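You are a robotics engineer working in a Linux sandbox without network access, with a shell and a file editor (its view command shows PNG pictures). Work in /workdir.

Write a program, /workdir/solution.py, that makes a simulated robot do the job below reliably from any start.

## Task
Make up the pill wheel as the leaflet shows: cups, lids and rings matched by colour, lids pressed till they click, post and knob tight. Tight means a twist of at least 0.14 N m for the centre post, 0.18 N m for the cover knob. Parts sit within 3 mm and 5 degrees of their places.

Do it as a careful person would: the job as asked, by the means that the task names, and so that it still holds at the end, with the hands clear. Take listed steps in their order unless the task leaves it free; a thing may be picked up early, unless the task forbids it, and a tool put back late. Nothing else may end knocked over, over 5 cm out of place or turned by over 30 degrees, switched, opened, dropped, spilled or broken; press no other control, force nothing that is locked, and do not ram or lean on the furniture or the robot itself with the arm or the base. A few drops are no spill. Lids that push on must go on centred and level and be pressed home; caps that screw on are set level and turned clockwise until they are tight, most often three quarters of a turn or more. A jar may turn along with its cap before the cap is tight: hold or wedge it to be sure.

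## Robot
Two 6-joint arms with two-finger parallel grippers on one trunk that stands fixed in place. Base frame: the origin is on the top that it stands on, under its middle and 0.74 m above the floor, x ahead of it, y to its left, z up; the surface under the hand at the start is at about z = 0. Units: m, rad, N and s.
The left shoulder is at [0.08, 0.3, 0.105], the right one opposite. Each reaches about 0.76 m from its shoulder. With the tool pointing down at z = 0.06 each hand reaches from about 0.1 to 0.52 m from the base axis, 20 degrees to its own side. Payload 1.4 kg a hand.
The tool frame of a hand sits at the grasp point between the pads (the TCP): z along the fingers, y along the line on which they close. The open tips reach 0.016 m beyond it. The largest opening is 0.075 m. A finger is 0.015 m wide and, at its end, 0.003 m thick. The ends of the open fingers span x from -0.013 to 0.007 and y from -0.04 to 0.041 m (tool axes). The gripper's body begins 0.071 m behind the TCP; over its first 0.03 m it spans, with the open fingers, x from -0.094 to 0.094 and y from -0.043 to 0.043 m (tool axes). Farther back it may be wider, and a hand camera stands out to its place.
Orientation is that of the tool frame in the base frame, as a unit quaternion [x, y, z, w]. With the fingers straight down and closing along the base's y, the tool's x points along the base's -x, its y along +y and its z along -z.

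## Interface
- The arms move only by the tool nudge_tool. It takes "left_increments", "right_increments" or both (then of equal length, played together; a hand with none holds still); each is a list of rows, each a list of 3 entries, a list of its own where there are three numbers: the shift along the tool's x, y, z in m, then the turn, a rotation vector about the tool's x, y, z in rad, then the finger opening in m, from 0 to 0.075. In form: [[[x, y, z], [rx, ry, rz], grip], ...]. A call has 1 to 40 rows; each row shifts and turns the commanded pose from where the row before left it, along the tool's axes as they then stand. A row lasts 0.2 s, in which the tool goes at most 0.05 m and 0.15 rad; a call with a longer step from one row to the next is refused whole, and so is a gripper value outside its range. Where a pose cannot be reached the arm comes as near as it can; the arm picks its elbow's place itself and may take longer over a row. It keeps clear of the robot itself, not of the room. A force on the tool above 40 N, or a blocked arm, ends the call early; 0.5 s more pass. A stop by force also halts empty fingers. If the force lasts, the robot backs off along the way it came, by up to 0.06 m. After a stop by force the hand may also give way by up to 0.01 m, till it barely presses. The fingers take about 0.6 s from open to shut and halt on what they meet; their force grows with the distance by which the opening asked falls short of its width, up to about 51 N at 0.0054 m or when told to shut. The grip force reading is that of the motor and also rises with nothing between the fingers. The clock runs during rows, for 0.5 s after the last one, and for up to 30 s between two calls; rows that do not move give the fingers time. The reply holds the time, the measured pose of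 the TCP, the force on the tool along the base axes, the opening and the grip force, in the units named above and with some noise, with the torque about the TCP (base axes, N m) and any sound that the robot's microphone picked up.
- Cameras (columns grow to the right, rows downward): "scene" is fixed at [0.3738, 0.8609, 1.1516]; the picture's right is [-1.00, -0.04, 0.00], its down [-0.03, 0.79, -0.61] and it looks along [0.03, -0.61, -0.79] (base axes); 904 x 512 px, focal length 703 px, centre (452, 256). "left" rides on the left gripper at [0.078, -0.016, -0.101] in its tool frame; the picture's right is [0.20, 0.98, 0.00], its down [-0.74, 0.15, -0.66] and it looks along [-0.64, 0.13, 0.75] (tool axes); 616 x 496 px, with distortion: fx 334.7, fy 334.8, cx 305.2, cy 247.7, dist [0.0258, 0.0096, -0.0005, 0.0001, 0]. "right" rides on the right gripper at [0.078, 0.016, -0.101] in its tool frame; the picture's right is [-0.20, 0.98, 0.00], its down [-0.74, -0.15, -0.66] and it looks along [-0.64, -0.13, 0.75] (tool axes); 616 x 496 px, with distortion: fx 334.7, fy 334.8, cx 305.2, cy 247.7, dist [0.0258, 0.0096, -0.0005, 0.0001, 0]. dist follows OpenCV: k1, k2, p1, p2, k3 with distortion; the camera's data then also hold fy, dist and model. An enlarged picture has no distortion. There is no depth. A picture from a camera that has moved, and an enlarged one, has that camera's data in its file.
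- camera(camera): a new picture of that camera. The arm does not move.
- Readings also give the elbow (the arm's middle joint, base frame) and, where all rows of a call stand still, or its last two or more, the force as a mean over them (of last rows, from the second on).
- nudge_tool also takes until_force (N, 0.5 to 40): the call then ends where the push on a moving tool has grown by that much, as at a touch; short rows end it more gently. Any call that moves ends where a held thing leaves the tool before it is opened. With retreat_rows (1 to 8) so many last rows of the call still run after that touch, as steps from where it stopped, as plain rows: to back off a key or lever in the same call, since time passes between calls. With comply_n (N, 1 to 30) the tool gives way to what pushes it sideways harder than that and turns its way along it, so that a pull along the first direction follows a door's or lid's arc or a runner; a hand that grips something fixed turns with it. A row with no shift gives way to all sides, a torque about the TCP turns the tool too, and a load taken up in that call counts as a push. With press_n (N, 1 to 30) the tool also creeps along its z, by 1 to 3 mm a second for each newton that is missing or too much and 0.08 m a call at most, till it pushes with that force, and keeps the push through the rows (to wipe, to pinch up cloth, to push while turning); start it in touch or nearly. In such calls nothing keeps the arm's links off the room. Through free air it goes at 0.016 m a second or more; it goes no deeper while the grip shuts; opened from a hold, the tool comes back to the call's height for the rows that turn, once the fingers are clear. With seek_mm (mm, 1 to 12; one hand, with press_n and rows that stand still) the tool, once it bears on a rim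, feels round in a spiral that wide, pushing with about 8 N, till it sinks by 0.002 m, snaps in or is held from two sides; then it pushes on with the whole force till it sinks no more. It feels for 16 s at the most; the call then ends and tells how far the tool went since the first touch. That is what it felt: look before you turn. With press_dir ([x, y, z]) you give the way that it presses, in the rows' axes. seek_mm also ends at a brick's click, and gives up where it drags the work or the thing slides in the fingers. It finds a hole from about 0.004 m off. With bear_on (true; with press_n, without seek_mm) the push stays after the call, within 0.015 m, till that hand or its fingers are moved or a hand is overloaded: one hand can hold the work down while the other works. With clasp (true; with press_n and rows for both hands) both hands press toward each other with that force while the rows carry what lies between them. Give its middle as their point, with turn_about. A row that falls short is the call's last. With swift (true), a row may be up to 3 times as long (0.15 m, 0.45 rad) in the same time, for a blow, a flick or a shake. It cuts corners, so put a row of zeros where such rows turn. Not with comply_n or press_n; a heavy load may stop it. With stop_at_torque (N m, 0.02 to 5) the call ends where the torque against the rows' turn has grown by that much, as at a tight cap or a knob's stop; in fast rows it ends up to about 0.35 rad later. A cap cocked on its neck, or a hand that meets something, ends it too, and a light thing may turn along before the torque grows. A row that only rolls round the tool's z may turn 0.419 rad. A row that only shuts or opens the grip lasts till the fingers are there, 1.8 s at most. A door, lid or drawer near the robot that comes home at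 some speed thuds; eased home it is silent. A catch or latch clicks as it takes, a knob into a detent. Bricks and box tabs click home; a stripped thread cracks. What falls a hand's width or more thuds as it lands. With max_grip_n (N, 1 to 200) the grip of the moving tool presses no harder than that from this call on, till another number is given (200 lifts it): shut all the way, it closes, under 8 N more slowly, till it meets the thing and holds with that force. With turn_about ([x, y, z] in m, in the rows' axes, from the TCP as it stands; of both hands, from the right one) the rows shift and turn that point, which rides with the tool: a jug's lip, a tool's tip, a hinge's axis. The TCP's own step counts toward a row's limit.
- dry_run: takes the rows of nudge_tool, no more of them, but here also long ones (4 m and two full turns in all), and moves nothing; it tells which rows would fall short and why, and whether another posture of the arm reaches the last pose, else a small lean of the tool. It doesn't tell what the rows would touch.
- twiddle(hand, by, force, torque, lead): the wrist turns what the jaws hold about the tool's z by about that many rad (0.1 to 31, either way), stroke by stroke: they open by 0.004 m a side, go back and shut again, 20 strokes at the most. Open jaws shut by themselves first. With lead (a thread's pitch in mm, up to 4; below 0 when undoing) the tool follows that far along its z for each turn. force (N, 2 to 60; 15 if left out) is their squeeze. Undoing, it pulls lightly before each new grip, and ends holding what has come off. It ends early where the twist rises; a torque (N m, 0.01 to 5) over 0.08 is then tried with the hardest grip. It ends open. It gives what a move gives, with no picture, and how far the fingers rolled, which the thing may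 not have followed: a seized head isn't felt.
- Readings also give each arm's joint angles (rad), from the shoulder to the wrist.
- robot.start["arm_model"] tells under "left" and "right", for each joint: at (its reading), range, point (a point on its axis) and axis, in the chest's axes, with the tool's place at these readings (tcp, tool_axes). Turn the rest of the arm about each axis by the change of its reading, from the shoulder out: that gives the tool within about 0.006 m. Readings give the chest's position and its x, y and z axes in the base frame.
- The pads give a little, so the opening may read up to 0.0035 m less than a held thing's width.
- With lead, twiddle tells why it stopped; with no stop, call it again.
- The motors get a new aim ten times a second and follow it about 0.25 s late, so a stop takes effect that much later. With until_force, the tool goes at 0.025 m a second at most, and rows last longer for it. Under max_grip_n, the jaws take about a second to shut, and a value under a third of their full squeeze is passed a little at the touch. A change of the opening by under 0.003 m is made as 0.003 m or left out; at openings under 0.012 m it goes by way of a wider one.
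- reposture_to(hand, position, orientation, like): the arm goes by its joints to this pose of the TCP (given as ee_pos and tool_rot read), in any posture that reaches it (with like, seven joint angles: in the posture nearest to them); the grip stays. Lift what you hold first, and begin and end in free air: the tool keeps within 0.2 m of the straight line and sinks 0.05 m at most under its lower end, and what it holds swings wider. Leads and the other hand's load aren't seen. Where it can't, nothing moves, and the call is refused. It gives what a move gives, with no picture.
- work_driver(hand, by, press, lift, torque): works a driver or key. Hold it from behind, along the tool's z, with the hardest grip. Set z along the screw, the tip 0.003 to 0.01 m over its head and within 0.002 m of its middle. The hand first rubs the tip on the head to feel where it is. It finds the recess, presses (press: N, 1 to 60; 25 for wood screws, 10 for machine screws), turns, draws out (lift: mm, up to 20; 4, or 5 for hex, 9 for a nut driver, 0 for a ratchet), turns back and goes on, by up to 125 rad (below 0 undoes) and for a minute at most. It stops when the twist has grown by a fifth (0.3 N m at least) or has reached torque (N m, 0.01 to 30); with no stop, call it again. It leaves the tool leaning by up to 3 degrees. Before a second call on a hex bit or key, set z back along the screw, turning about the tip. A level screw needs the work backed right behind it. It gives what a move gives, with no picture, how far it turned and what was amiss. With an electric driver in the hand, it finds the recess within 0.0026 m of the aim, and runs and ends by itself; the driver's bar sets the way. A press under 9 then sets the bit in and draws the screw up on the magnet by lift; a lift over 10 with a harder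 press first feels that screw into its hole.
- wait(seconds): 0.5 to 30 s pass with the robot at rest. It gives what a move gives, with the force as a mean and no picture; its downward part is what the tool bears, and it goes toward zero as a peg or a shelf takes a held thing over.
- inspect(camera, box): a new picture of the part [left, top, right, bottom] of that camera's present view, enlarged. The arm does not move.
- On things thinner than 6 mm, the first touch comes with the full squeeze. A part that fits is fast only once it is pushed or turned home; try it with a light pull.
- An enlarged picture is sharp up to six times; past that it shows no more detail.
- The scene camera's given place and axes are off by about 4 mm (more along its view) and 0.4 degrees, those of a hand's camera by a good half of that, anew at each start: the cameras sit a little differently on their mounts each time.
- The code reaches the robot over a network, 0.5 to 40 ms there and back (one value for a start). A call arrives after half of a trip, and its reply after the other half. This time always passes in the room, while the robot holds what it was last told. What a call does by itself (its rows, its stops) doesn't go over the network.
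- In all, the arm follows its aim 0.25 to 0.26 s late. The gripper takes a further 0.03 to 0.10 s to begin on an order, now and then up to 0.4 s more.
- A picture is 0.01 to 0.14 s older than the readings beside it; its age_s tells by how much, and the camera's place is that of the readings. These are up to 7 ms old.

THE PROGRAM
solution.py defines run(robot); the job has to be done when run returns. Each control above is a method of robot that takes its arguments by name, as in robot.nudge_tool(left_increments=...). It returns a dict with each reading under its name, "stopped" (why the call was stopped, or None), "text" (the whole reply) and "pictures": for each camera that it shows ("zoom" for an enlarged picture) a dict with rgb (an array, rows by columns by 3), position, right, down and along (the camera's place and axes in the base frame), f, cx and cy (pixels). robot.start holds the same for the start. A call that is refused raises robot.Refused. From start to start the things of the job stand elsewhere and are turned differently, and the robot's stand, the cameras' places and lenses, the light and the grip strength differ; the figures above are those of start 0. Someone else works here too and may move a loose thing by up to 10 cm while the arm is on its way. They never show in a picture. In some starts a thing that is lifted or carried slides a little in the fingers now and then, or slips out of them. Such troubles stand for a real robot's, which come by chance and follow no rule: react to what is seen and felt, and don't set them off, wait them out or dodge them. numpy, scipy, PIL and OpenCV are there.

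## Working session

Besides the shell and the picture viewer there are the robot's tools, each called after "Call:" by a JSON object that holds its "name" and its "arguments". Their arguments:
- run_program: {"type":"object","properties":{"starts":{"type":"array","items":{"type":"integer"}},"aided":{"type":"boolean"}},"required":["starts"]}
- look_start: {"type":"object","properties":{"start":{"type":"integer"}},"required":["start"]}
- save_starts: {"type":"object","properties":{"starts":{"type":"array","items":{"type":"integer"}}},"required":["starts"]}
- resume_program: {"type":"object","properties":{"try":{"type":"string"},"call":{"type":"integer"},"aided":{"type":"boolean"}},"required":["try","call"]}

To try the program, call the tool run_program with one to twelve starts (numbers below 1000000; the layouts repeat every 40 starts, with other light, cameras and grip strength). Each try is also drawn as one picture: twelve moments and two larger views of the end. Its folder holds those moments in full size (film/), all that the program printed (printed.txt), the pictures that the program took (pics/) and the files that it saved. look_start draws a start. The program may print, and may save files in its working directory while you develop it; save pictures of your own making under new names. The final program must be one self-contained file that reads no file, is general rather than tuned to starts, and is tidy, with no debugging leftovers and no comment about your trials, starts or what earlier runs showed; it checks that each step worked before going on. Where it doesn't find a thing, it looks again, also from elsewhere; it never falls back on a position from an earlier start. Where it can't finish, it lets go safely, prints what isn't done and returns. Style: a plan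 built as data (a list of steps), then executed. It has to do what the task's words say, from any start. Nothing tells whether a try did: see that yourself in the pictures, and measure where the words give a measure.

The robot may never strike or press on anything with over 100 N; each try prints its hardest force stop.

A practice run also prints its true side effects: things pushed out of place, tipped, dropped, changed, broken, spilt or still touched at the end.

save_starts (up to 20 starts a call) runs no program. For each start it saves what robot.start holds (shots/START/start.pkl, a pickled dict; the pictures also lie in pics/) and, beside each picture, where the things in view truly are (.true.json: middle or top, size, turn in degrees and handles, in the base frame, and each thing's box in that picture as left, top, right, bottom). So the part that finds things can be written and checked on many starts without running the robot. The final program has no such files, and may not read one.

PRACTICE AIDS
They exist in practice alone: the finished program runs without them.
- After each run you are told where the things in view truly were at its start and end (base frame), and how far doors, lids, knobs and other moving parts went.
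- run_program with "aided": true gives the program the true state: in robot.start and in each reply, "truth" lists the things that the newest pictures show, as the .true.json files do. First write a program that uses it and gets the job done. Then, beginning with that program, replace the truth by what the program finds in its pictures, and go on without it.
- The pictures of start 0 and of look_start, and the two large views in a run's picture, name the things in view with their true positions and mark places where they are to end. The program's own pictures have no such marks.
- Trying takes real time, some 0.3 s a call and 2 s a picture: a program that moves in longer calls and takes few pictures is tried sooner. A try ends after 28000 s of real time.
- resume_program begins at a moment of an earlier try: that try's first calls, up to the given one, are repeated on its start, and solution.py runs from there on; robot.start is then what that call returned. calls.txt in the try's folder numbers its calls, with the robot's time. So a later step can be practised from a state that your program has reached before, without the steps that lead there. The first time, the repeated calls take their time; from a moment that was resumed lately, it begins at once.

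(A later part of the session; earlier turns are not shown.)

```bash
cd /workdir && ls && ls src dev old && cat dev/build.sh && wc -l src/*.py && cat src/g_hands.py
```

```text
__pycache__
dev
old
pics
runs
shots
solution.py
src
start0
view
dev:
aid.py
an1.py
body.py
body2.py
body3.py
build.sh
cal1.py
cal2.py
cal3.py
cal3_16_left.pkl
cal3_16_right.pkl
cal3_28_left.pkl
cal3_28_right.pkl
cal3_5_left.pkl
cal3_5_right.pkl
cal3_62_left.pkl
cal3_62_right.pkl
cal_16.pkl
cal_45.pkl
cal_5.pkl
calgeo.py
col.py
coverscore.py
crop.py
cupshape.py
drops.pkl
e1.py
e10.py
e11.py
e12.py
e13.py
e14.py
e15.py
e2.py
e3.py
e4.py
e5.py
e6.py
e7.py
e8.py
e9.py
ed.py
ends.py
explib.py
far.py
geo1.py
hand1.py
hand2.py
hub2.py
hubov.py
kin0.py
kin1.py
lay.py
layouts.pkl
leaflets.pkl
level.py
lidbias.py
m1.py
m2.py
m3.py
m4.py
m5.py
mklay.py
mock.py
ms.py
off.py
ov.py
p1.py
p10.py
p11.py
p2.pkl
p2.py
p3.py
p4.py
p5.py
p6.py
p7.py
p8.py
p9.py
postscore.py
probe.py
prof.pkl
prof.py
prof2.py
prof3.py
prof4.py
refind.py
res.sh
sh.py
steep.py
strokes.py
stud.pkl
stud.py
sv1.py
sv2.py
sv3.py
t1.py
t_fit.py
tips.py
tips2.py
touch.py
tr.sh
trace.py
v1.py
vis0.py
x_cont.py
x_creep.py
x_drag.py
x_drop.py
x_far.py
x_knob.py
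x_lid.py
x_lid2.py
x_probe.py
x_rest.py
x_screw.py
x_side.py

old:
solution_051.py
src_018
src_021
src_022
src_029
src_034
src_035
src_039
src_047
src_049
src_051
src_2210

src:
a_head.py
b_view.py
c_arm.py
d_table.py
e_survey.py
f_sight.py
g_hands.py
h_fit.py
i_plan.py
#!/bin/bash
# usage: build.sh [extra dev files]
cd /workdir; cat src/*.py "$@" > solution.py; python -m py_compile solution.py
  112 src/a_head.py
  292 src/b_view.py
  216 src/c_arm.py
  280 src/d_table.py
  200 src/e_survey.py
  192 src/f_sight.py
  235 src/g_hands.py
  202 src/h_fit.py
  104 src/i_plan.py
 1833 total
# ---------------------------------------------------------------- taking and setting down

TIP_HEIGHTS = {"cup": 0.013, "lid": 0.003, "knob": 0.0035, "post": 0.022, "cover": 0.0455}  # over the thing's underside
SQUEEZE = {"cup": 14, "lid": 16, "knob": 22, "post": 25, "cover": 30}
PAD = np.array([0.001, 0.0, 0.010])
FINGER_ENDS = np.array([[0.007, 0.0, 0.016], [-0.005, 0.0, 0.016]])
SIGHT_LINE = np.array([-0.66, 0.0, 1.0])  # along which the hand's camera sees a held thing
LEEWAY = 0.007  # between each finger and the thing, on the way down
HOVER = 0.045
ROOMY = 0.014
YAWS = np.radians(np.arange(0, 360, 10))
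PITCHES = np.array([-0.55, -0.4, -0.25, 0.0, 0.15, 0.3, 0.45, 0.6, 0.7, *np.arange(0.8, 1.13, 0.03), *np.arange(1.145, 1.27, 0.015)])
STEEP = 0.75
STRETCHES = {  # how much higher up and nearer the tips a steeply leaning hand may pinch
    "cup": np.array([(0, 0), (2, 0), (5, 0), (7, 0), (10, 0), (10, 2), (10, 4)]) / 1000,
    "cover": np.array([(0, 0), (2, 0), (4, 0), (7, 0), (7, 2), (7, 4)]) / 1000,
}
FAR = 0.7  # from an arm's foot


def grasp_pose(thing, pose, yaw, pitch, higher=0.0, shorter=0.0):
    """The tool's pose for pinching the thing across its axis."""
    axes = facing(yaw, pitch)
    if pose.tilt < 0.4:
        pinch, tips = pose.p, pose.p[2] + TIP_HEIGHTS[thing.kind] + higher
    else:
        pinch = pose @ (UP * 0.7 * BULK[thing.kind][0][2])
        tips = pinch[2] - 0.008
    place = pinch - axes @ (PAD + [0, 0, shorter])
    return Pose(axes, np.array([place[0], place[1], tips - (FINGER_ENDS @ axes[2]).min()]))


def merit(arm, room, pose, gap, least_reserve=0.02):
    """How good a pose is to work at; None if it won't do."""
    reserve = arm.reserve(pose)
    if reserve < least_reserve:
        return None
    space = min(room.at(pose, gap), room.at(arm.nearest(above(pose, 0.025), 0.02), gap) - 0.002)
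    if space < 0.003:
        return None
    return min(space, ROOMY) / ROOMY + 0.6 * min(reserve / 0.15, 1) - 0.02 * abs(arm.joints(pose)[5])


def grasps(table, arm, thing, pose, pitches, least_reserve=0.02):
    """The ways for this arm to take the thing, best first: merit and (yaw, pitch, higher, shorter)."""
    room = Room(table, arm, thing, pose)
    along = bearing(pose.R[:, 2])
    yaws = YAWS + bearing(pose.p - arm.root) if pose.tilt < 0.4 else (along, along + np.pi)
    found = []
    for yaw, pitch in itertools.product(yaws, pitches):
        for higher, shorter in STRETCHES[thing.kind] if thing.kind in STRETCHES and pitch > STEEP else [(0.0, 0.0)]:
            tool = grasp_pose(thing, pose, yaw, pitch, higher, shorter)
            worth = merit(arm, room, tool, thing.width + 2 * LEEWAY, least_reserve)
            if worth is not None:
                worth -= sum(max(0.0, 0.6 - np.linalg.norm(turn_vector(axes.T @ tool.R))) for by, axes in thing.tried if by is arm)
                found.append((worth - 0.5 * abs(pitch) - (higher / 0.01) ** 2 - 400 * shorter, (yaw, pitch, higher, shorter)))
    return sorted(found, reverse=True)


def lower_onto(arm, thing, goal):
    """Lines the open fingers up well over the thing and brings them down round it, in corrected steps."""
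    clear = (thing.pose @ thing.points)[:, 2].max() + 0.012 - (goal @ FINGER_ENDS)[:, 2].min()
    for height in np.linspace(clear, 0.0, int(clear / 0.009) + 2)[:-1]:
        step = arm.nearest(above(goal, height), 0.02)
        arm.settle(step, 0.002 if height == clear else 0.003, tries=3)
        if abs((arm.pose.inverse() @ step).p[1]) > (arm.gap - thing.width) / 2 - 0.002:
            raise Trouble(f"the hand does not line up with the {thing}")
    arm.settle(goal, 0.0012)
    if np.linalg.norm(arm.pose.p - goal.p) > 0.005:
        raise Trouble(f"the hand does not get down to the {thing}")


def seen_in_hand(arm):
    """The load's pose in the tool's axes as the camera has it, or None. It can only slide and rock between the pads."""
    thing = arm.load
    view = arm.look(arm.pose @ (arm.hold @ thing.points.mean(0)), 0.038)
    view.pose = arm.lens(arm.errors)
    pose, share = locate(view, thing, arm.hold, np.array([0.003, 0.0005, 0.005]), np.array([0.005, 0.08, 0.005]))
    return pose if share > 0.5 else None


def check_hold(arm):
    """Notes how the load has slid since it was taken; tells whether it still sits well enough."""
    if not arm.grips(arm.load):
        raise Trouble(f"the {arm.load} has slipped out")
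    before, now = arm.hold_as_seen, seen_in_hand(arm)
    if before is None or now is None:
        return True
    slid = now @ before.inverse()
    shift, rocked = np.linalg.norm(slid @ arm.hold.p - arm.hold.p), np.linalg.norm(turn_vector(slid.R))
    if shift > 0.0012 or rocked > 0.03:
        arm.hold, arm.hold_as_seen = slid @ arm.hold, now
    return shift < 0.004 and rocked < 0.1


def take(table, arm, thing, way):
    """Takes the thing and lifts it a little."""
    goal, room = grasp_pose(thing, thing.pose, *way), Room(table, arm, thing, thing.pose)
    arm.gap = thing.width + 2 * LEEWAY
    if room.at(goal, arm.gap + LEEWAY) > min(ROOMY, room.at(goal, arm.gap) - 0.001):
        arm.gap += LEEWAY
    thing.tried += ((arm, goal.R),)
    travel(table, arm, above(goal, HOVER))
    view = arm.look(thing.middle, 0.045)
    pose, share = pinpoint(view, thing, thing.pose, look_alikes(table, view, thing) if table.on_wheel(thing.middle) else ())
    if share < thing.least_share:
        table.lose(thing)
        raise Trouble(f"the {thing} is not where it was")
    if thing.upright and way[1] > STEEP:
        ways = grasps(table, arm, thing, pose, PITCHES[abs(PITCHES - way[1]) < 0.13])
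        way = next((other for _, other in ways if abs(wrap(other[0] - way[0])) < 0.09), way)
    thing.pose, goal = pose, grasp_pose(thing, pose, *way)
    if min(arm.reserve(goal), Room(table, arm, thing, pose).at(goal, arm.gap)) < 0.0:
        raise Trouble(f"the {thing} has to be taken another way")
    lower_onto(arm, thing, goal)
    arm.jaws(0, max_grip_n=SQUEEZE[thing.kind])
    if not arm.grips(thing):
        table.lose(thing)
        raise Trouble(f"the fingers missed the {thing}")
    hold, middle = arm.pose.inverse() @ thing.pose, thing.points.mean(0)
    arm.load, arm.hold, thing.tried = thing, hold.shifted([0, -(hold @ middle)[1], 0]), ()
    arm.hold_as_seen = seen_in_hand(arm)
    if arm.hold_as_seen is not None:
        miss = (arm.hold_as_seen @ middle - arm.hold @ middle) * [1, 0, 1]
        arm.hold = arm.hold.shifted(miss - 0.35 * miss[2] * SIGHT_LINE)
    arm.rise(0.02)


def let_go(arm, leeway):
    """Takes the push off the load first, which could otherwise flick it away."""
    thing, arm.load = arm.load, None
    thing.pose = arm.pose @ arm.hold
    arm.move(above(arm.pose, 0.0015))
    arm.jaws(thing.width + 2 * leeway)


def free_spots(table, thing, near):
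    """Places among the known things that have room for this one, best first."""
    grid = np.array(list(itertools.product(np.arange(0.08, 0.56, 0.02), np.arange(-0.16, 0.7, 0.02))))
    edges = ConvexHull(table.ground).equations
    pillars = table.pillars(without=thing)
    space = (np.linalg.norm(grid[:, None] - pillars[:, :2], axis=2) - pillars[:, 2]).min(1) - thing.radius
    reach = np.linalg.norm(grid - table.left.root[:2], axis=1)
    elbow_room = np.min([np.linalg.norm(grid - place[:2], axis=1) for place in (table.left.root, table.right.root, MAST[0])], axis=0)
    usable = ((grid @ edges[:, :2].T + edges[:, 2]).max(1) < 0) & (space > 0.015) & (elbow_room > 0.16) & (reach < 0.46)
    worth = 12 * np.minimum(space, 0.045) - np.linalg.norm(grid - near[:2], axis=1) - 2 * np.maximum(reach - 0.42, 0)
    return [np.append(grid[index], 0.0) for index in np.argsort(-worth) if usable[index]]


def raising_grasps(table, arm, thing, pose, least_reserve=0.02):
    """The ways to take a lying thing that let the hand stand it up."""
    ways = grasps(table, arm, thing, pose, (0.83, 0.78, 0.88, -0.6), least_reserve)
    return [(worth, way) for worth, way in ways if facing(*way[:2])[:, 2] @ pose.R[:, 2] < 0]


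def handy_grasps(table, thing, pose, least):
    """The ways in which the left hand can go on with the thing from this pose with ease."""
    left = table.left
    ways = grasps(table, left, thing, pose, (0.0,), 0.12) if pose.tilt < 0.4 else raising_grasps(table, left, thing, pose, 0.08)
    return [way for worth, way in ways if worth + 0.5 * abs(way[1]) > least]


def parking(table, arm, attitude):
    """Where to set the load down, in that attitude, so that the left hand can go on with it; else where it came from."""
    thing, room = arm.load, Room(table, arm, arm.load, floor=-0.02)
    for least, spot in itertools.product((1.4, 1.0), free_spots(table, thing, thing.pose.p)):
        options = []
        for yaw in YAWS[::2]:
            pose = standing(spot, yaw) @ attitude
            worth = merit(arm, room, pose @ arm.hold.inverse(), thing.width + 2 * LEEWAY, 0.06)
            if worth is not None and worth > least:
                options.append((worth, yaw))
        for _, yaw in sorted(options, reverse=True)[:1 if attitude.tilt < 0.4 else None]:
            pose = standing(spot, yaw) @ attitude
            if handy_grasps(table, thing, pose, least) and passable(table, arm, pose @ arm.hold.inverse(), 0.025):
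                return pose
    return thing.pose


def set_down(table, arm, attitude):
    thing, place = arm.load, parking(table, arm, attitude)
    goal = place @ arm.hold.inverse()
    travel(table, arm, above(goal, 0.025))
    if not arm.grips(thing):
        raise Trouble(f"the {thing} has slipped out")
    arm.settle(arm.nearest(above(goal, 0.012), 0.02), 0.002)
    arm.press(2, 0.022)
    let_go(arm, LEEWAY)
    thing.pose = Pose(place.R, np.append(thing.pose.p[:2], place.p[2]))
    arm.rise(HOVER)


def moves(table, thing):
    """Which arm may take the thing and how, best first, and the attitude to set it down in; None if it can go on the wheel."""
    def ranked(ways_of):
        found = [(worth, way, arm) for arm in table.arms if arm.calibrated for worth, way in ways_of(arm)]
        return [(arm, way) for _, way, arm in sorted(found, key=lambda option: -option[0])]

    upright = standing([0.0, 0.0, 0.0])
    level = thing.upright and not table.on_wheel(thing.middle)
    if level:
        yield from ((table.left, way, None) for way in handy_grasps(table, thing, thing.pose, 0.95))
    if not thing.upright:
        yield from ((arm, way, upright) for arm, way in ranked(lambda arm: raising_grasps(table, arm, thing, thing.pose)))
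    for arm, way in ranked(lambda arm: grasps(table, arm, thing, thing.pose, PITCHES)):
        ready = level and arm is table.left and way[1] == 0.0
        yield arm, way, None if ready else upright if thing.upright else lying(thing, (0.0, 0.0), 0.0)


def next_move(table, thing):
    """The best of the moves that the robot's own body allows."""
    barred = []
    for arm, way, attitude in moves(table, thing):
        goal = grasp_pose(thing, thing.pose, *way)
        if all(by is not arm or np.linalg.norm(turn_vector(axes.T @ goal.R)) > 0.2 for by, axes in barred):
            if passable(table, arm, goal, HOVER):
                return arm, way, attitude
            barred.append((arm, goal.R))
    raise Trouble(f"no hand can take the {thing}")


def bring(table, thing):
    """Gets the thing into the left hand, upright and held from straight above."""
    survey(table, table.scene)
    for _ in range(4):
        if thing is table.post or not thing.upright or all(span(thing.middle, arm.root) > FAR for arm in table.arms):
            examine(table, thing)
        arm, way, attitude = next_move(table, thing)
        take(table, arm, thing, way)
        if attitude is None:
            return
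        set_down(table, arm, attitude)
    raise Trouble(f"the {thing} could not be brought within reach")
```

```bash
cd /workdir && cat src/a_head.py src/c_arm.py
```

```text
"""Makes up the pill wheel: post, cups, lids, cover and knob, in the leaflet's order.

The left hand assembles with its fingers upright. Things beyond that reach are
first fetched to a free spot, by the right hand or by the leaning left hand.
Every grasp and every fit is lined up and checked with the hand's own camera.
"""
import itertools
from dataclasses import dataclass
from functools import cached_property, lru_cache

import cv2
import numpy as np
from scipy.optimize import least_squares
from scipy.spatial import ConvexHull
from scipy.spatial.transform import Rotation

# The kit. Outlines are solids of revolution: (radius, height) of each rim, in metres.
COLOURS = ("red", "orange", "yellow", "green", "blue", "purple", "pink")  # clockwise
DECK = 0.014
RING_CIRCLE = 0.058
DISC = ((0.1, 0.0), (0.1, 0.0125), (0.0985, DECK))
RING = ((0.021, DECK), (0.021, DECK + 0.009))
STUD_TOP = 0.025
POST_BODY, POST_TOP = 0.042, 0.068
COVER_RADIUS, COVER_ROOF, BORE_RADIUS = 0.085, 0.042, 0.0037
SEAT_HEIGHTS = {"post": DECK, "cup": DECK, "lid": DECK + 0.022, "cover": DECK + 0.002, "knob": DECK + 0.059}
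SHAPES = {
    "cup": ((0.015, 0.0), (0.01735, 0.002), (0.0174, 0.0215), (0.015, 0.028)),
    "lid": ((0.0178, 0.0), (0.0176, 0.0103), (0.0167, 0.0113)),
    "knob": ((0.0143, 0.0), (0.0147, 0.014), (0.012, 0.018)),
    "post": ((0.0126, 0.0), (0.0124, POST_BODY)),
    "cover": ((0.0169, 0.04), (0.0169, 0.0558), (0.016, 0.057)),  # its hub
}
COLOURLESS = {  # told by their edges alone, those of bore and stud included
    "post": ((0.0, 0.0), *SHAPES["post"], (0.0027, POST_BODY), (0.0027, POST_TOP), (0.0, POST_TOP)),
    "cover": (*SHAPES["cover"], (BORE_RADIUS, 0.057)),
}
HUES = {  # first hue, last hue, least and greatest saturation
    "red": (-6, 16, 0.52, 1.0), "orange": (16, 34, 0.62, 1.0), "yellow": (37, 62, 0.6, 1.0),
    "green": (85, 148, 0.25, 1.0), "teal": (150, 192, 0.25, 1.0), "blue": (198, 245, 0.22, 1.0),
    "purple": (250, 308, 0.22, 1.0), "pink": (312, 367, 0.13, 0.56),
}
HUES_IN_SHEEN = {"red": (4, 14, 0.36, 1.0), "orange": (17, 29.5, 0.48, 1.0), "yellow": (43, 66, 0.42, 1.0)}
WHITE_TINT, GRIPPER_TINT = (1.04, 1.0, 0.93), (1.09, 1.0, 0.85)

UP = np.array([0.0, 0.0, 1.0])
FINGERS_DOWN = np.diag([-1.0, 1.0, -1.0])


class Trouble(Exception):
    """A step did not come out as it should."""


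def turn(vector):
    return cv2.Rodrigues(np.asarray(vector, float))[0]


def turn_vector(matrix):
    return Rotation.from_matrix(matrix).as_rotvec()


def heading(angle):
    return np.array([np.cos(angle), np.sin(angle), 0.0])


def bearing(vector):
    return np.arctan2(vector[1], vector[0])


def wrap(angle):
    return (angle + np.pi) % (2 * np.pi) - np.pi


def span(a, b):
    """Distance between two places, seen from above."""
    return float(np.hypot(a[0] - b[0], a[1] - b[1]))


@dataclass
class Pose:
    R: np.ndarray
    p: np.ndarray

    def __matmul__(self, other):
        if isinstance(other, Pose):
            return Pose(self.R @ other.R, self.R @ other.p + self.p)
        return np.asarray(other, float) @ self.R.T + self.p

    def inverse(self):
        return Pose(self.R.T, -self.R.T @ self.p)

    def shifted(self, by):
        return Pose(self.R, self.p + by)

    @property
    def tilt(self):
        return float(np.arccos(np.clip(self.R[2, 2], -1, 1)))


def standing(place, yaw=0.0):
    return Pose(turn(UP * yaw), np.array(place, float))


def facing(yaw, pitch=0.0):
    """Tool axes with a level closing line, the fingers leaning toward yaw by pitch."""
    return turn(UP * yaw) @ turn([0, -pitch, 0]) @ FINGERS_DOWN


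def ring_place(colour):
    return RING_CIRCLE * heading(-2 * np.pi * COLOURS.index(colour) / len(COLOURS))


# ---------------------------------------------------------------- arms

UPPER_ARM, FOREARM, WRIST_LINK = 0.264, 0.2522, 0.074
SHOULDER_OUT, SHOULDER_UP, ELBOW_BEND = 0.02, 0.105, 0.2404
CRANK = np.array([0.044, 0.0, 0.1664])  # from the grasp point to the wrist
STOP_WEIGHTS = np.array([1, 1, 0.4, 1, 1, 1])  # a nearly straight elbow has little reach left to give
WIDE_OPEN = 0.075
STILL = [0.0, 0.0, 0.0]
# What an arm's readings may be off by: joint zeros, place and slant of its foot, droop of the wrist, camera mount.
ERROR_SPREAD = np.array([0.02] * 3 + [0.05] * 3 + [0.015] * 3 + [0.008] * 2 + [0.02] * 2 + [0.004] * 3)


def linkage(root, joints):
    """Shoulder, elbow, forearm's end and wrist, and the pose of the tool."""
    swing, lift, elbow, nod, lean, roll = joints
    out = heading(swing)
    pitch = np.pi - ELBOW_BEND - lift - elbow - nod
    links = [root + SHOULDER_OUT * out + SHOULDER_UP * UP]
    for length, slope in ((UPPER_ARM, lift), (FOREARM, lift + elbow), (WRIST_LINK, np.pi - pitch)):
        links.append(links[-1] + length * (np.sin(slope) * out + np.cos(slope) * UP))
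    axes = wrist_axes(swing, pitch, lean, roll)
    return np.array(links), Pose(axes @ FINGERS_DOWN, links[-1] - axes @ CRANK)


def wrist_axes(swing, pitch, lean, roll):
    return turn(UP * swing) @ turn([0, -pitch, 0]) @ turn([lean, 0, 0]) @ turn(UP * roll)


def to_polar(root, pose):
    """Swing and radius of the wrist, height of the grasp point, and the hand's pitch, lean and roll."""
    axes = pose.R @ FINGERS_DOWN
    wrist = pose.p + axes @ CRANK - root
    local = turn(-UP * bearing(wrist)) @ axes
    return np.array([bearing(wrist), np.hypot(wrist[0], wrist[1]), pose.p[2], np.arctan2(-local[0, 2], local[2, 2]),
                     -np.arcsin(np.clip(local[1, 2], -1, 1)), np.arctan2(local[1, 0], local[1, 1])])


def from_polar(root, polar):
    swing, radius, height, pitch, lean, roll = polar
    axes = wrist_axes(swing, pitch, lean, roll)
    place = root + radius * heading(swing) - axes @ CRANK
    return Pose(axes @ FINGERS_DOWN, np.array([place[0], place[1], height]))


def joints_for(root, pose):
    swing, radius, height, pitch, lean, roll = to_polar(root, pose)
    out = radius - WRIST_LINK * np.sin(pitch) - SHOULDER_OUT
    up = height + (pose.R @ FINGERS_DOWN @ CRANK)[2] + WRIST_LINK * np.cos(pitch) - SHOULDER_UP
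    stretch = (out ** 2 + up ** 2 - UPPER_ARM ** 2 - FOREARM ** 2) / (2 * UPPER_ARM * FOREARM)
    elbow = np.arccos(np.clip(stretch, -1, 1))
    lift = np.arctan2(out, up) - np.arctan2(FOREARM * np.sin(elbow), UPPER_ARM + FOREARM * np.cos(elbow))
    return np.array([swing, lift, elbow, np.pi - ELBOW_BEND - pitch - lift - elbow, lean, roll])


def joint_errors(joints, errors):
    pitch = np.pi - ELBOW_BEND - joints[1:4].sum()
    return errors[:6] + [0, 0, 0, errors[11] * np.sin(pitch), errors[12] * np.sin(joints[4]), 0]


class Arm:
    """One arm. Its poses are true ones; what the motors read is corrected by the calibration."""

    def __init__(self, robot, side):
        self.robot, self.side = robot, side
        self.sign = 1 if side == "left" else -1
        self.root = np.array([0.06, 0.3 * self.sign, 0.0])
        back, inward = 2.58, 3.02
        self.lowest = np.array([-inward if self.sign > 0 else -back, -1.53, 0.1, -1.53, -1.53, -2.05])
        self.highest = np.array([back if self.sign > 0 else inward, 2.05, 2.8, 1.53, 1.53, 2.05])
        self.errors = np.zeros(len(ERROR_SPREAD))
        self.calibrated = False
        self.gap = WIDE_OPEN
        self.load = self.hold = None  # the thing in the hand, and its pose in the tool's axes
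        self.hold_as_seen = None
        self.clicked = False
        self.note(robot.start)
        self.camera = Camera(robot, side)
        self.mount = self.reading.inverse() @ self.camera.given
        self.mount_shift = np.zeros(3)

    def note(self, reply):
        self.reply = reply
        self.reading = Pose(Rotation.from_quat(reply[self.side + "_tool_rot"]).as_matrix(),
                            np.array(reply[self.side + "_ee_pos"], float))
        self.opening = reply[self.side + "_opening"]

    def foot(self, errors):
        slant = turn([errors[9], errors[10], 0])
        return Pose(slant, self.root - slant @ self.root + errors[6:9])

    def true_pose(self, reading, errors):
        joints = joints_for(self.root, reading)
        return self.foot(errors) @ linkage(self.root, joints + joint_errors(joints, errors))[1]

    def lens(self, errors):
        """The camera's pose in the tool's axes."""
        return Pose(turn(errors[13:16]) @ self.mount.R, self.mount.p + self.mount_shift)

    @property
    def pose(self):
        return self.true_pose(self.reading, self.errors)

    def joints(self, pose):
        """What the joints have to read for the tool to be there."""
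        true = joints_for(self.root, self.foot(self.errors).inverse() @ pose)
        return true - joint_errors(true - joint_errors(true, self.errors), self.errors)

    def reserve(self, pose):
        """How far the nearest joint stays from its stop, in rad; negative beyond reach."""
        read = self.joints(pose)
        both = np.array([read, read + joint_errors(read, self.errors)])
        return float(min(((both - self.lowest) * STOP_WEIGHTS).min(), (self.highest - both).min()))

    def aim(self, pose):
        """The reading that brings the tool there, or as near as the joints allow."""
        return linkage(self.root, np.clip(self.joints(pose), self.lowest + 0.01, self.highest - 0.01))[1]

    def nearest(self, pose, reserve=0.07):
        """The pose, leaned out and drawn in just enough to be within reach."""
        out = heading(bearing(pose.p - self.root))
        for lean in np.arange(0.0, 0.7, 0.025):
            eased = Pose(turn(np.cross(out, UP) * lean) @ pose.R, pose.p - 0.05 * lean * out)
            if self.reserve(eased) > reserve:
                return eased
        return self.true_pose(self.aim(pose), self.errors)

    def rows(self, path):
        rows, last = [], self.reading
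        for pose in path:
            aim = self.aim(self.nearest(pose, -0.01))
            for between in line(last, aim, 0.045, 0.14):
                step = last.inverse() @ between
                rows.append([step.p.tolist(), turn_vector(step.R).tolist(), self.gap])
                last = between
        return rows

    def keeps_clear(self, path):
        """Asks the robot whether the arm could follow the path without meeting the robot itself."""
        aims = [self.reading] + [self.aim(pose) for pose in path[::-1][::len(path) // 40 + 1][::-1]]
        steps = [a.inverse() @ b for a, b in zip(aims, aims[1:])]
        rows = [[step.p.tolist(), turn_vector(step.R).tolist(), self.gap] for step in steps]
        return not rows or "would meet" not in self.robot.dry_run(**{self.side + "_increments": rows})["text"]

    def play(self, rows, **options):
        """Runs the rows; tells whether they ended at the torque that the options name."""
        for first in range(0, len(rows), 40):
            self.note(self.robot.nudge_tool(**{self.side + "_increments": rows[first:first + 40]}, **options))
            self.clicked |= any(sound in self.reply["text"] for sound in ("snap", "click"))
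            if self.reply["stopped"]:
                if "stop_at_torque" in options and "torque" in self.reply["stopped"]:
                    return True
                raise Trouble(f"the {self.side} arm {self.reply['stopped']}")
            if "out of reach" in self.reply["text"]:
                break
        return False

    def pause(self, count=1):
        return [[STILL, STILL, self.gap]] * count

    def follow(self, path, **options):
        return self.play(self.rows(path) + self.pause(), **options)

    def move(self, goal, pace=0.02, **options):
        return self.follow(line(self.pose, goal, pace, 0.12), **options)

    def settle(self, goal, within=0.001, tries=4):
        """Nudges the trailing joints on until the tool is at the goal, by half steps once it has overshot."""
        before, part = np.zeros(3), 1.0
        for limit in [within] * tries + [2 * within] * 2:
            miss, swivel = goal.p - self.pose.p, turn_vector(goal.R @ self.pose.R.T)
            if np.linalg.norm(miss * [1, 1, 0.6]) < limit and np.linalg.norm(swivel) < 20 * limit:
                return
            if miss @ before < -0.6 * before @ before:
                part = 0.6
            before = miss
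            self.move(Pose(turn(part * swivel) @ self.pose.R, self.pose.p + part * miss))

    def downward(self):
        return (self.pose.R.T @ -UP).tolist()

    def press(self, force, depth=0.012):
        """Creeps straight down, by about that depth at most, until it pushes with that force."""
        self.play(self.pause(3 + int(depth / 0.0024)), press_n=force, press_dir=self.downward())

    def rise(self, height):
        goal = self.nearest(above(self.pose, height), 0.035)
        self.move(goal)
        self.settle(goal, 0.005, tries=2)

    def jaws(self, gap, **options):
        self.gap = float(np.clip(gap, 0, WIDE_OPEN))
        self.play(self.pause(3), **options)

    def grips(self, thing):
        return -0.006 < self.opening - thing.width < 0.002

    def look(self, at=None, radius=0.04):
        view = self.camera.view(self.pose @ self.lens(self.errors), at, radius)
        self.reading = view.pose @ self.mount.inverse()
        view.pose = self.pose @ self.lens(self.errors)
        view.gripper = view.gripper * view.covered(arm_balls(self, self.pose, self.opening)[0] + [0, 0, 0, 0.005])
        return view


def above(pose, height):
    """Up from a pose of the tool; a leaning hand also draws back a little."""
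    return pose.shifted(height * (UP - 0.35 * pose.R[:, 2] * [1, 1, 0]))


def line(start, end, pace, twist):
    """Poses in even steps after start, up to end."""
    shift, swivel = end.p - start.p, turn_vector(end.R @ start.R.T)
    count = int(max(np.linalg.norm(shift) / pace, np.linalg.norm(swivel) / twist)) + 1
    return [Pose(turn(swivel * k / count) @ start.R, start.p + shift * k / count) for k in range(1, count + 1)]
```

```bash
cd /workdir && cat src/h_fit.py src/i_plan.py
```

```text
# ---------------------------------------------------------------- fitting

# Heights over the seat: where a part is lined up, where it is held up if it misses its place, under which it
# counts as gone in, and where it comes to rest before it is turned or pressed home.
LINE_UP = {"post": 0.05, "cup": 0.05, "lid": 0.05, "cover": 0.082, "knob": 0.04}
ENTRY = {"post": 0.011, "cup": 0.009, "lid": 0.0065, "cover": 0.026, "knob": 0.0085}
SUNK = {"post": 0.0075, "cup": 0.0038, "lid": 0.003, "cover": 0.011, "knob": 0.0066}
REST = {"post": 0.005, "cup": 0.0, "lid": 0.0015, "cover": 0.0, "knob": 0.0052}
FEELERS = np.array([(0.6, 0), (1.8, 0), (-0.6, 0), (0.6, 1.2), (0.6, -1.2), (0.6, 0), (3, 0), (-1.8, 0)]) / 1000
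BESIDE_THE_BORE = (0.0, 0.0045)
TIGHT = {"post": 0.14, "knob": 0.18}
RELEASE = 0.004
PRESS_LEAN = 0.23  # puts the wrist over the fingertips, so that it does not give way sideways
MOST_TURNS = 10
STROKE_BEND = 0.06  # rad for a metre of reach


def best_yaw(table, arm, thing, pose_at, gap, drop):
    """The turn about the upright that leaves the hand most room and its joints most play."""
    room, options = Room(table, arm, thing), []
    for yaw in YAWS:
        pose = pose_at(yaw)
        space, reserve = min(room.at(pose, gap), 0.008), min(arm.reserve(pose), 0.15)
        if reserve > 0.02 and space > 0:
            options.append((100 * space + 2 * reserve - 0.02 * abs(arm.joints(pose)[5]), yaw))
    for _, yaw in sorted(options, reverse=True):
        if passable(table, arm, pose_at(yaw), drop):
            return yaw
    raise Trouble(f"the hand cannot reach the place for the {thing}")


def height_on_axis(table, thing):
    """How far over its seat the left hand's camera sees a part; None if it doesn't see it centred there."""
    arm = table.left
    swivel = turn(UP * np.copysign(0.7, -arm.joints(arm.pose)[5]))
    for attempt in range(3):
        if attempt:
            travel(table, arm, Pose(swivel @ arm.pose.R, arm.pose.p))
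        if track_wheel(table, arm):
            seat = standing(table.wheel @ table.seat(thing))
            view = arm.look(seat @ thing.points.mean(0), 0.04)
            pose, share = locate(view, thing, seat, np.array([0.0006, 0.0006, 0.006]), hidden_by=look_alikes(table, view, thing))
            if share > thing.least_share and span(pose.p, seat.p) < 0.0025:
                return pose.p[2] - seat.p[2]
    return None


def sits(table, thing):
    height = height_on_axis(table, thing)
    return height is not None and height < REST[thing.kind] + 0.003


def over_seat(table, height, yaw, aside=(0.0, 0.0)):
    """The left tool's pose that holds its load that high over the seat, and aside along the tool's x and y."""
    arm = table.left
    pose = standing(table.wheel @ (table.seat(arm.load) + UP * height), yaw) @ arm.hold.inverse()
    return pose.shifted(pose.R[:, :2] @ aside)


def line_up(table, thing):
    """Carries the part over its seat; returns its turn there."""
    arm = table.left
    for _ in range(3):
        yaw = best_yaw(table, arm, thing, lambda yaw: over_seat(table, REST[thing.kind], yaw), thing.width + 2 * RELEASE,
                       LINE_UP[thing.kind])
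        travel(table, arm, over_seat(table, LINE_UP[thing.kind], yaw))
        if not check_hold(arm):
            raise Trouble(f"the {thing} has slid in the fingers")
        if track_wheel(table, arm):
            return yaw
        refind_wheel(table, arm)
    raise Trouble("the wheel is not in sight")


def touch(table, yaw, aside):
    """Lowers the load till it bears; returns its height over the seat there, as the camera has it."""
    arm, entry = table.left, ENTRY[table.left.load.kind]
    arm.settle(over_seat(table, entry + 0.008, yaw, aside), 0.0012, tries=3)
    confirm_wheel(table, arm)
    arm.settle(over_seat(table, entry + 0.003, yaw, aside), 0.0006, tries=6)
    arm.press(3, entry + 0.004)
    track_wheel(table, arm)
    return (arm.pose @ arm.hold).p[2] - (table.wheel @ table.seat(arm.load))[2]


def set_on(table, thing):
    """Lowers the part onto its seat, a little to one side or another, until it is seen to sink in."""
    arm, entry, rest = table.left, ENTRY[thing.kind], REST[thing.kind]
    yaw = line_up(table, thing)
    if thing.kind in TIGHT:
        # These sink in by little, so a touch on top of the stud first gauges how they sit in the fingers.
        lower = touch(table, yaw, BESIDE_THE_BORE) - entry
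        arm.hold = arm.hold.shifted(lower * UP + np.clip(lower, -0.002, 0.002) * (SIGHT_LINE - UP))
        arm.rise(0.012)
    # Among open cups a lid looks a little higher than it is.
    bias = 0.00013 * sum(not lid.fitted for lid in table.lids.values()) if thing.kind == "lid" else 0.0
    for attempt, aside in enumerate(FEELERS):
        if touch(table, yaw, aside) - bias < SUNK[thing.kind] + 0.025 * attempt * (entry - rest) or arm.clicked:
            return
        arm.rise(LINE_UP[thing.kind] - entry)
        if not check_hold(arm):
            break
    raise Trouble(f"the {thing} does not go into its place")


def place(table, thing):
    """Puts a part on its seat and checks that it sits there."""
    if thing.fitted:
        return
    arm = table.left
    bring(table, thing)
    arm.clicked = False
    set_on(table, thing)
    let_go(arm, RELEASE)
    thing.fitted = True
    table.move_wheel(table.wheel)
    arm.rise(0.03)
    if not arm.clicked and not sits(table, thing):
        thing.fitted = False
        raise Trouble(f"the {thing} does not sit in its place")


def press_home(table, lid):
    """Presses the lid's middle with the shut fingertips until it clicks; one that doesn't is set on anew."""
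    arm = table.left

    def over_lid(height, yaw):
        axes = facing(yaw, PRESS_LEAN)
        return Pose(axes, table.wheel @ (table.seat(lid) + UP * (BULK["lid"][0][2] + height)) - axes @ FINGER_ENDS[0])

    place(table, lid)
    arm.jaws(0, max_grip_n=10)
    yaw = best_yaw(table, arm, lid, lambda yaw: over_lid(0.0, yaw), 0.0, 0.02)
    travel(table, arm, over_lid(0.02, yaw))
    confirm_wheel(table, arm)
    arm.settle(over_lid(0.007, yaw), 0.001)
    for force in (16, 23, 30):
        arm.press(force)
        if arm.clicked:
            break
    arm.rise(0.035)
    if not arm.clicked:
        lid.fitted = False
        raise Trouble(f"the {lid} has not clicked")
    arm.jaws(lid.width + 2 * LEEWAY)
    if not sits(table, lid):
        raise Trouble(f"the {lid.paint} cup has tipped under the push")


def round_the_axis(table, thing, pitch, first, last):
    """The left tool's poses as it turns round a screwed part, from one angle to another; at 0 it faces outward."""
    seat, out = standing(table.wheel @ (table.seat(thing) + UP * 0.0025)), bearing(table.wheel.p - table.left.root)
    return [grasp_pose(thing, seat, out + angle, pitch) for angle in np.linspace(first, last, int(abs(last - first) / 0.12) + 2)]


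def stroke(table, thing, pitch, swing):
    """A clockwise turn. The push that holds the wheel still bends the arm up, so the hand leans against that."""
    lean = turn(np.cross(UP, table.wheel.p - table.left.root) * STROKE_BEND)
    return [Pose(lean @ pose.R, pose.p) for pose in round_the_axis(table, thing, pitch, swing, -swing)]


def widest_stroke(table, thing):
    """The fingers' pitch, and the swing to either side, that the joints allow."""
    for swing, pitch in itertools.product((1.9, 1.7, 1.3, 0.9), (0.0, 0.04, 0.08, 0.12, 0.18, 0.25, 0.35)):
        if all(table.left.reserve(pose) > 0.06 for pose in stroke(table, thing, pitch, swing)):
            return pitch, swing
    raise Trouble(f"the hand cannot turn the {thing}")


def screw_tight(table, thing):
    """Turns the part clockwise, stroke by stroke, until two strokes in a row end at the twist that is needed."""
    arm = table.left
    pitch, swing = widest_stroke(table, thing)

    def start():
        return round_the_axis(table, thing, pitch, swing, swing)[0]

    arm.gap = thing.width + 2 * LEEWAY
    travel(table, arm, above(start(), 0.03))
    confirm_wheel(table, arm)
    lower_onto(arm, thing, start())
    stops = 0
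    for _ in range(int(MOST_TURNS * np.pi / swing)):
        confirm_wheel(table, arm)
        arm.settle(start(), 0.001, tries=3)
        arm.jaws(0, max_grip_n=45)
        if not arm.grips(thing):
            raise Trouble(f"the fingers missed the {thing}")
        path = [pose.shifted(UP * (arm.pose.p - pose.p)) for pose in stroke(table, thing, pitch, swing)[1:]]
        stopped = arm.follow(path, press_n=9, press_dir=arm.downward(), stop_at_torque=TIGHT[thing.kind] + 0.08)
        arm.press(1, 0.0)
        arm.jaws(thing.width + 2 * LEEWAY)
        stops = stops + 1 if stopped else 0
        if stops == 2:
            break
        angle = wrap(bearing(-arm.pose.R[:, 0]) - bearing(table.wheel.p - arm.root))
        arm.follow(round_the_axis(table, thing, pitch, angle, swing)[1:])
    arm.rise(0.03)
    if stops < 2 or (height_on_axis(table, thing) or 0.0) > 0.0025:
        raise Trouble(f"the {thing} is not tight")


# ---------------------------------------------------------------- the plan

def look_round(table, _):
    """Draws the arms in, away from the wall, swings them out of the picture, and finds what stands on the table."""
    find_leaflet(table, table.scene.look())
    for arm in table.arms:
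        swing, _, *posture = to_polar(arm.root, arm.pose)
        arm.move(from_polar(arm.root, [swing, TUCKED, *posture]), 0.03)
        go(table, arm, from_polar(arm.root, [1.6 * arm.sign, TUCKED, 0.13, 0, 0, 0]))
    level_scene(table)
    find_leaflet(table, table.scene.look())
    for arm in table.arms:
        park(table, arm)
    survey(table, table.scene)
    if table.wheel is None:
        go(table, table.left, from_polar(table.left.root, [0.0, TUCKED, 0.13, 0, 0, 0]))


def calibrate_arm(table, arm):
    survey(table, table.scene)
    places = sorted((thing.middle for thing in landmarks(table)), key=lambda place: span(place, arm.root))
    if not places:
        raise Trouble(f"the {arm.side} arm has nothing to be calibrated on")
    middle = np.median(places, axis=0) if table.wheel is None else table.wheel.p
    calibrate(table, arm, [middle] if arm is table.left else np.linspace(np.median(places[:6], axis=0), middle, 4))


def find_all(table, _):
    if not search(table, lambda: table.wheel is not None and not table.missing(), table.last_seen):
        raise Trouble("not found: " + ", ".join(map(str, table.missing() or ["the wheel"])))


def free_hand(table, arm):
    """Sets down what the hand still holds, opens it and lifts it."""
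    thing = arm.load
    if thing is not None:
        arm.jaws(0)
        if arm.grips(thing):
            arm.rise(0.02)
            set_down(table, arm, standing([0.0, 0.0, 0.0]) if (arm.pose @ arm.hold).tilt < 0.8 else lying(thing, (0.0, 0.0), 0.0))
        else:
            thing.pose, arm.load = arm.pose @ arm.hold, None
            table.lose(thing)
    if arm.opening < 0.04:
        arm.jaws(arm.opening + 2 * RELEASE)
    if arm.pose.p[2] < 0.11:
        arm.rise(0.11 - arm.pose.p[2])


def withdraw(table, arm):
    free_hand(table, arm)
    park(table, arm)


def recover(table):
    """After a mishap: frees the hands, and finds what has gone astray."""
    for arm in table.arms:
        free_hand(table, arm)
    if table.left.calibrated and (table.wheel is None or table.missing()):
        find_all(table, None)


def carry_out(table, plan):
    """Runs the steps in order, each up to six times; returns those that are not done."""
    for index, (action, subject, aim) in enumerate(plan):
        for attempt in range(6):
            try:
                if attempt and action is not withdraw:
                    recover(table)
                action(table, subject)
                break
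            except (Trouble, table.robot.Refused) as trouble:
                print(f"{aim}: {trouble}")
        else:
            return plan[index:]
    return []


def preparation(table):
    return [(look_round, None, "look round"),
            (calibrate_arm, table.left, "calibrate the left arm"),
            (calibrate_arm, table.right, "calibrate the right arm"),
            (find_all, None, "find the parts")]


def assembly(table):
    """The leaflet's steps. Near parts go first, which clears the way to the far ones."""
    def nearest_first(things):
        return sorted(things.values(), key=lambda thing: span(thing.pose.p, table.left.root))

    plan = [(place, table.post, "set the post on"), (screw_tight, table.post, "screw the post tight")]
    plan += [(place, cup, f"put the {cup} in its ring") for cup in nearest_first(table.cups)]
    for lid in nearest_first(table.lids):
        plan += [(place, lid, f"set the {lid} on"), (press_home, lid, f"press the {lid} home")]
    return plan + [(place, table.cover, "put the cover on"), (place, table.knob, "set the knob on"),
                   (screw_tight, table.knob, "screw the knob tight")]


def run(robot):
    table = Table(robot)
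    undone = carry_out(table, preparation(table)) or carry_out(table, assembly(table))
    for arm in table.arms:
        undone += carry_out(table, [(withdraw, arm, f"take the {arm.side} hand away")])
    print("Not done: " + ", ".join(aim for _, _, aim in undone) if undone else "The pill wheel is made up.")
```

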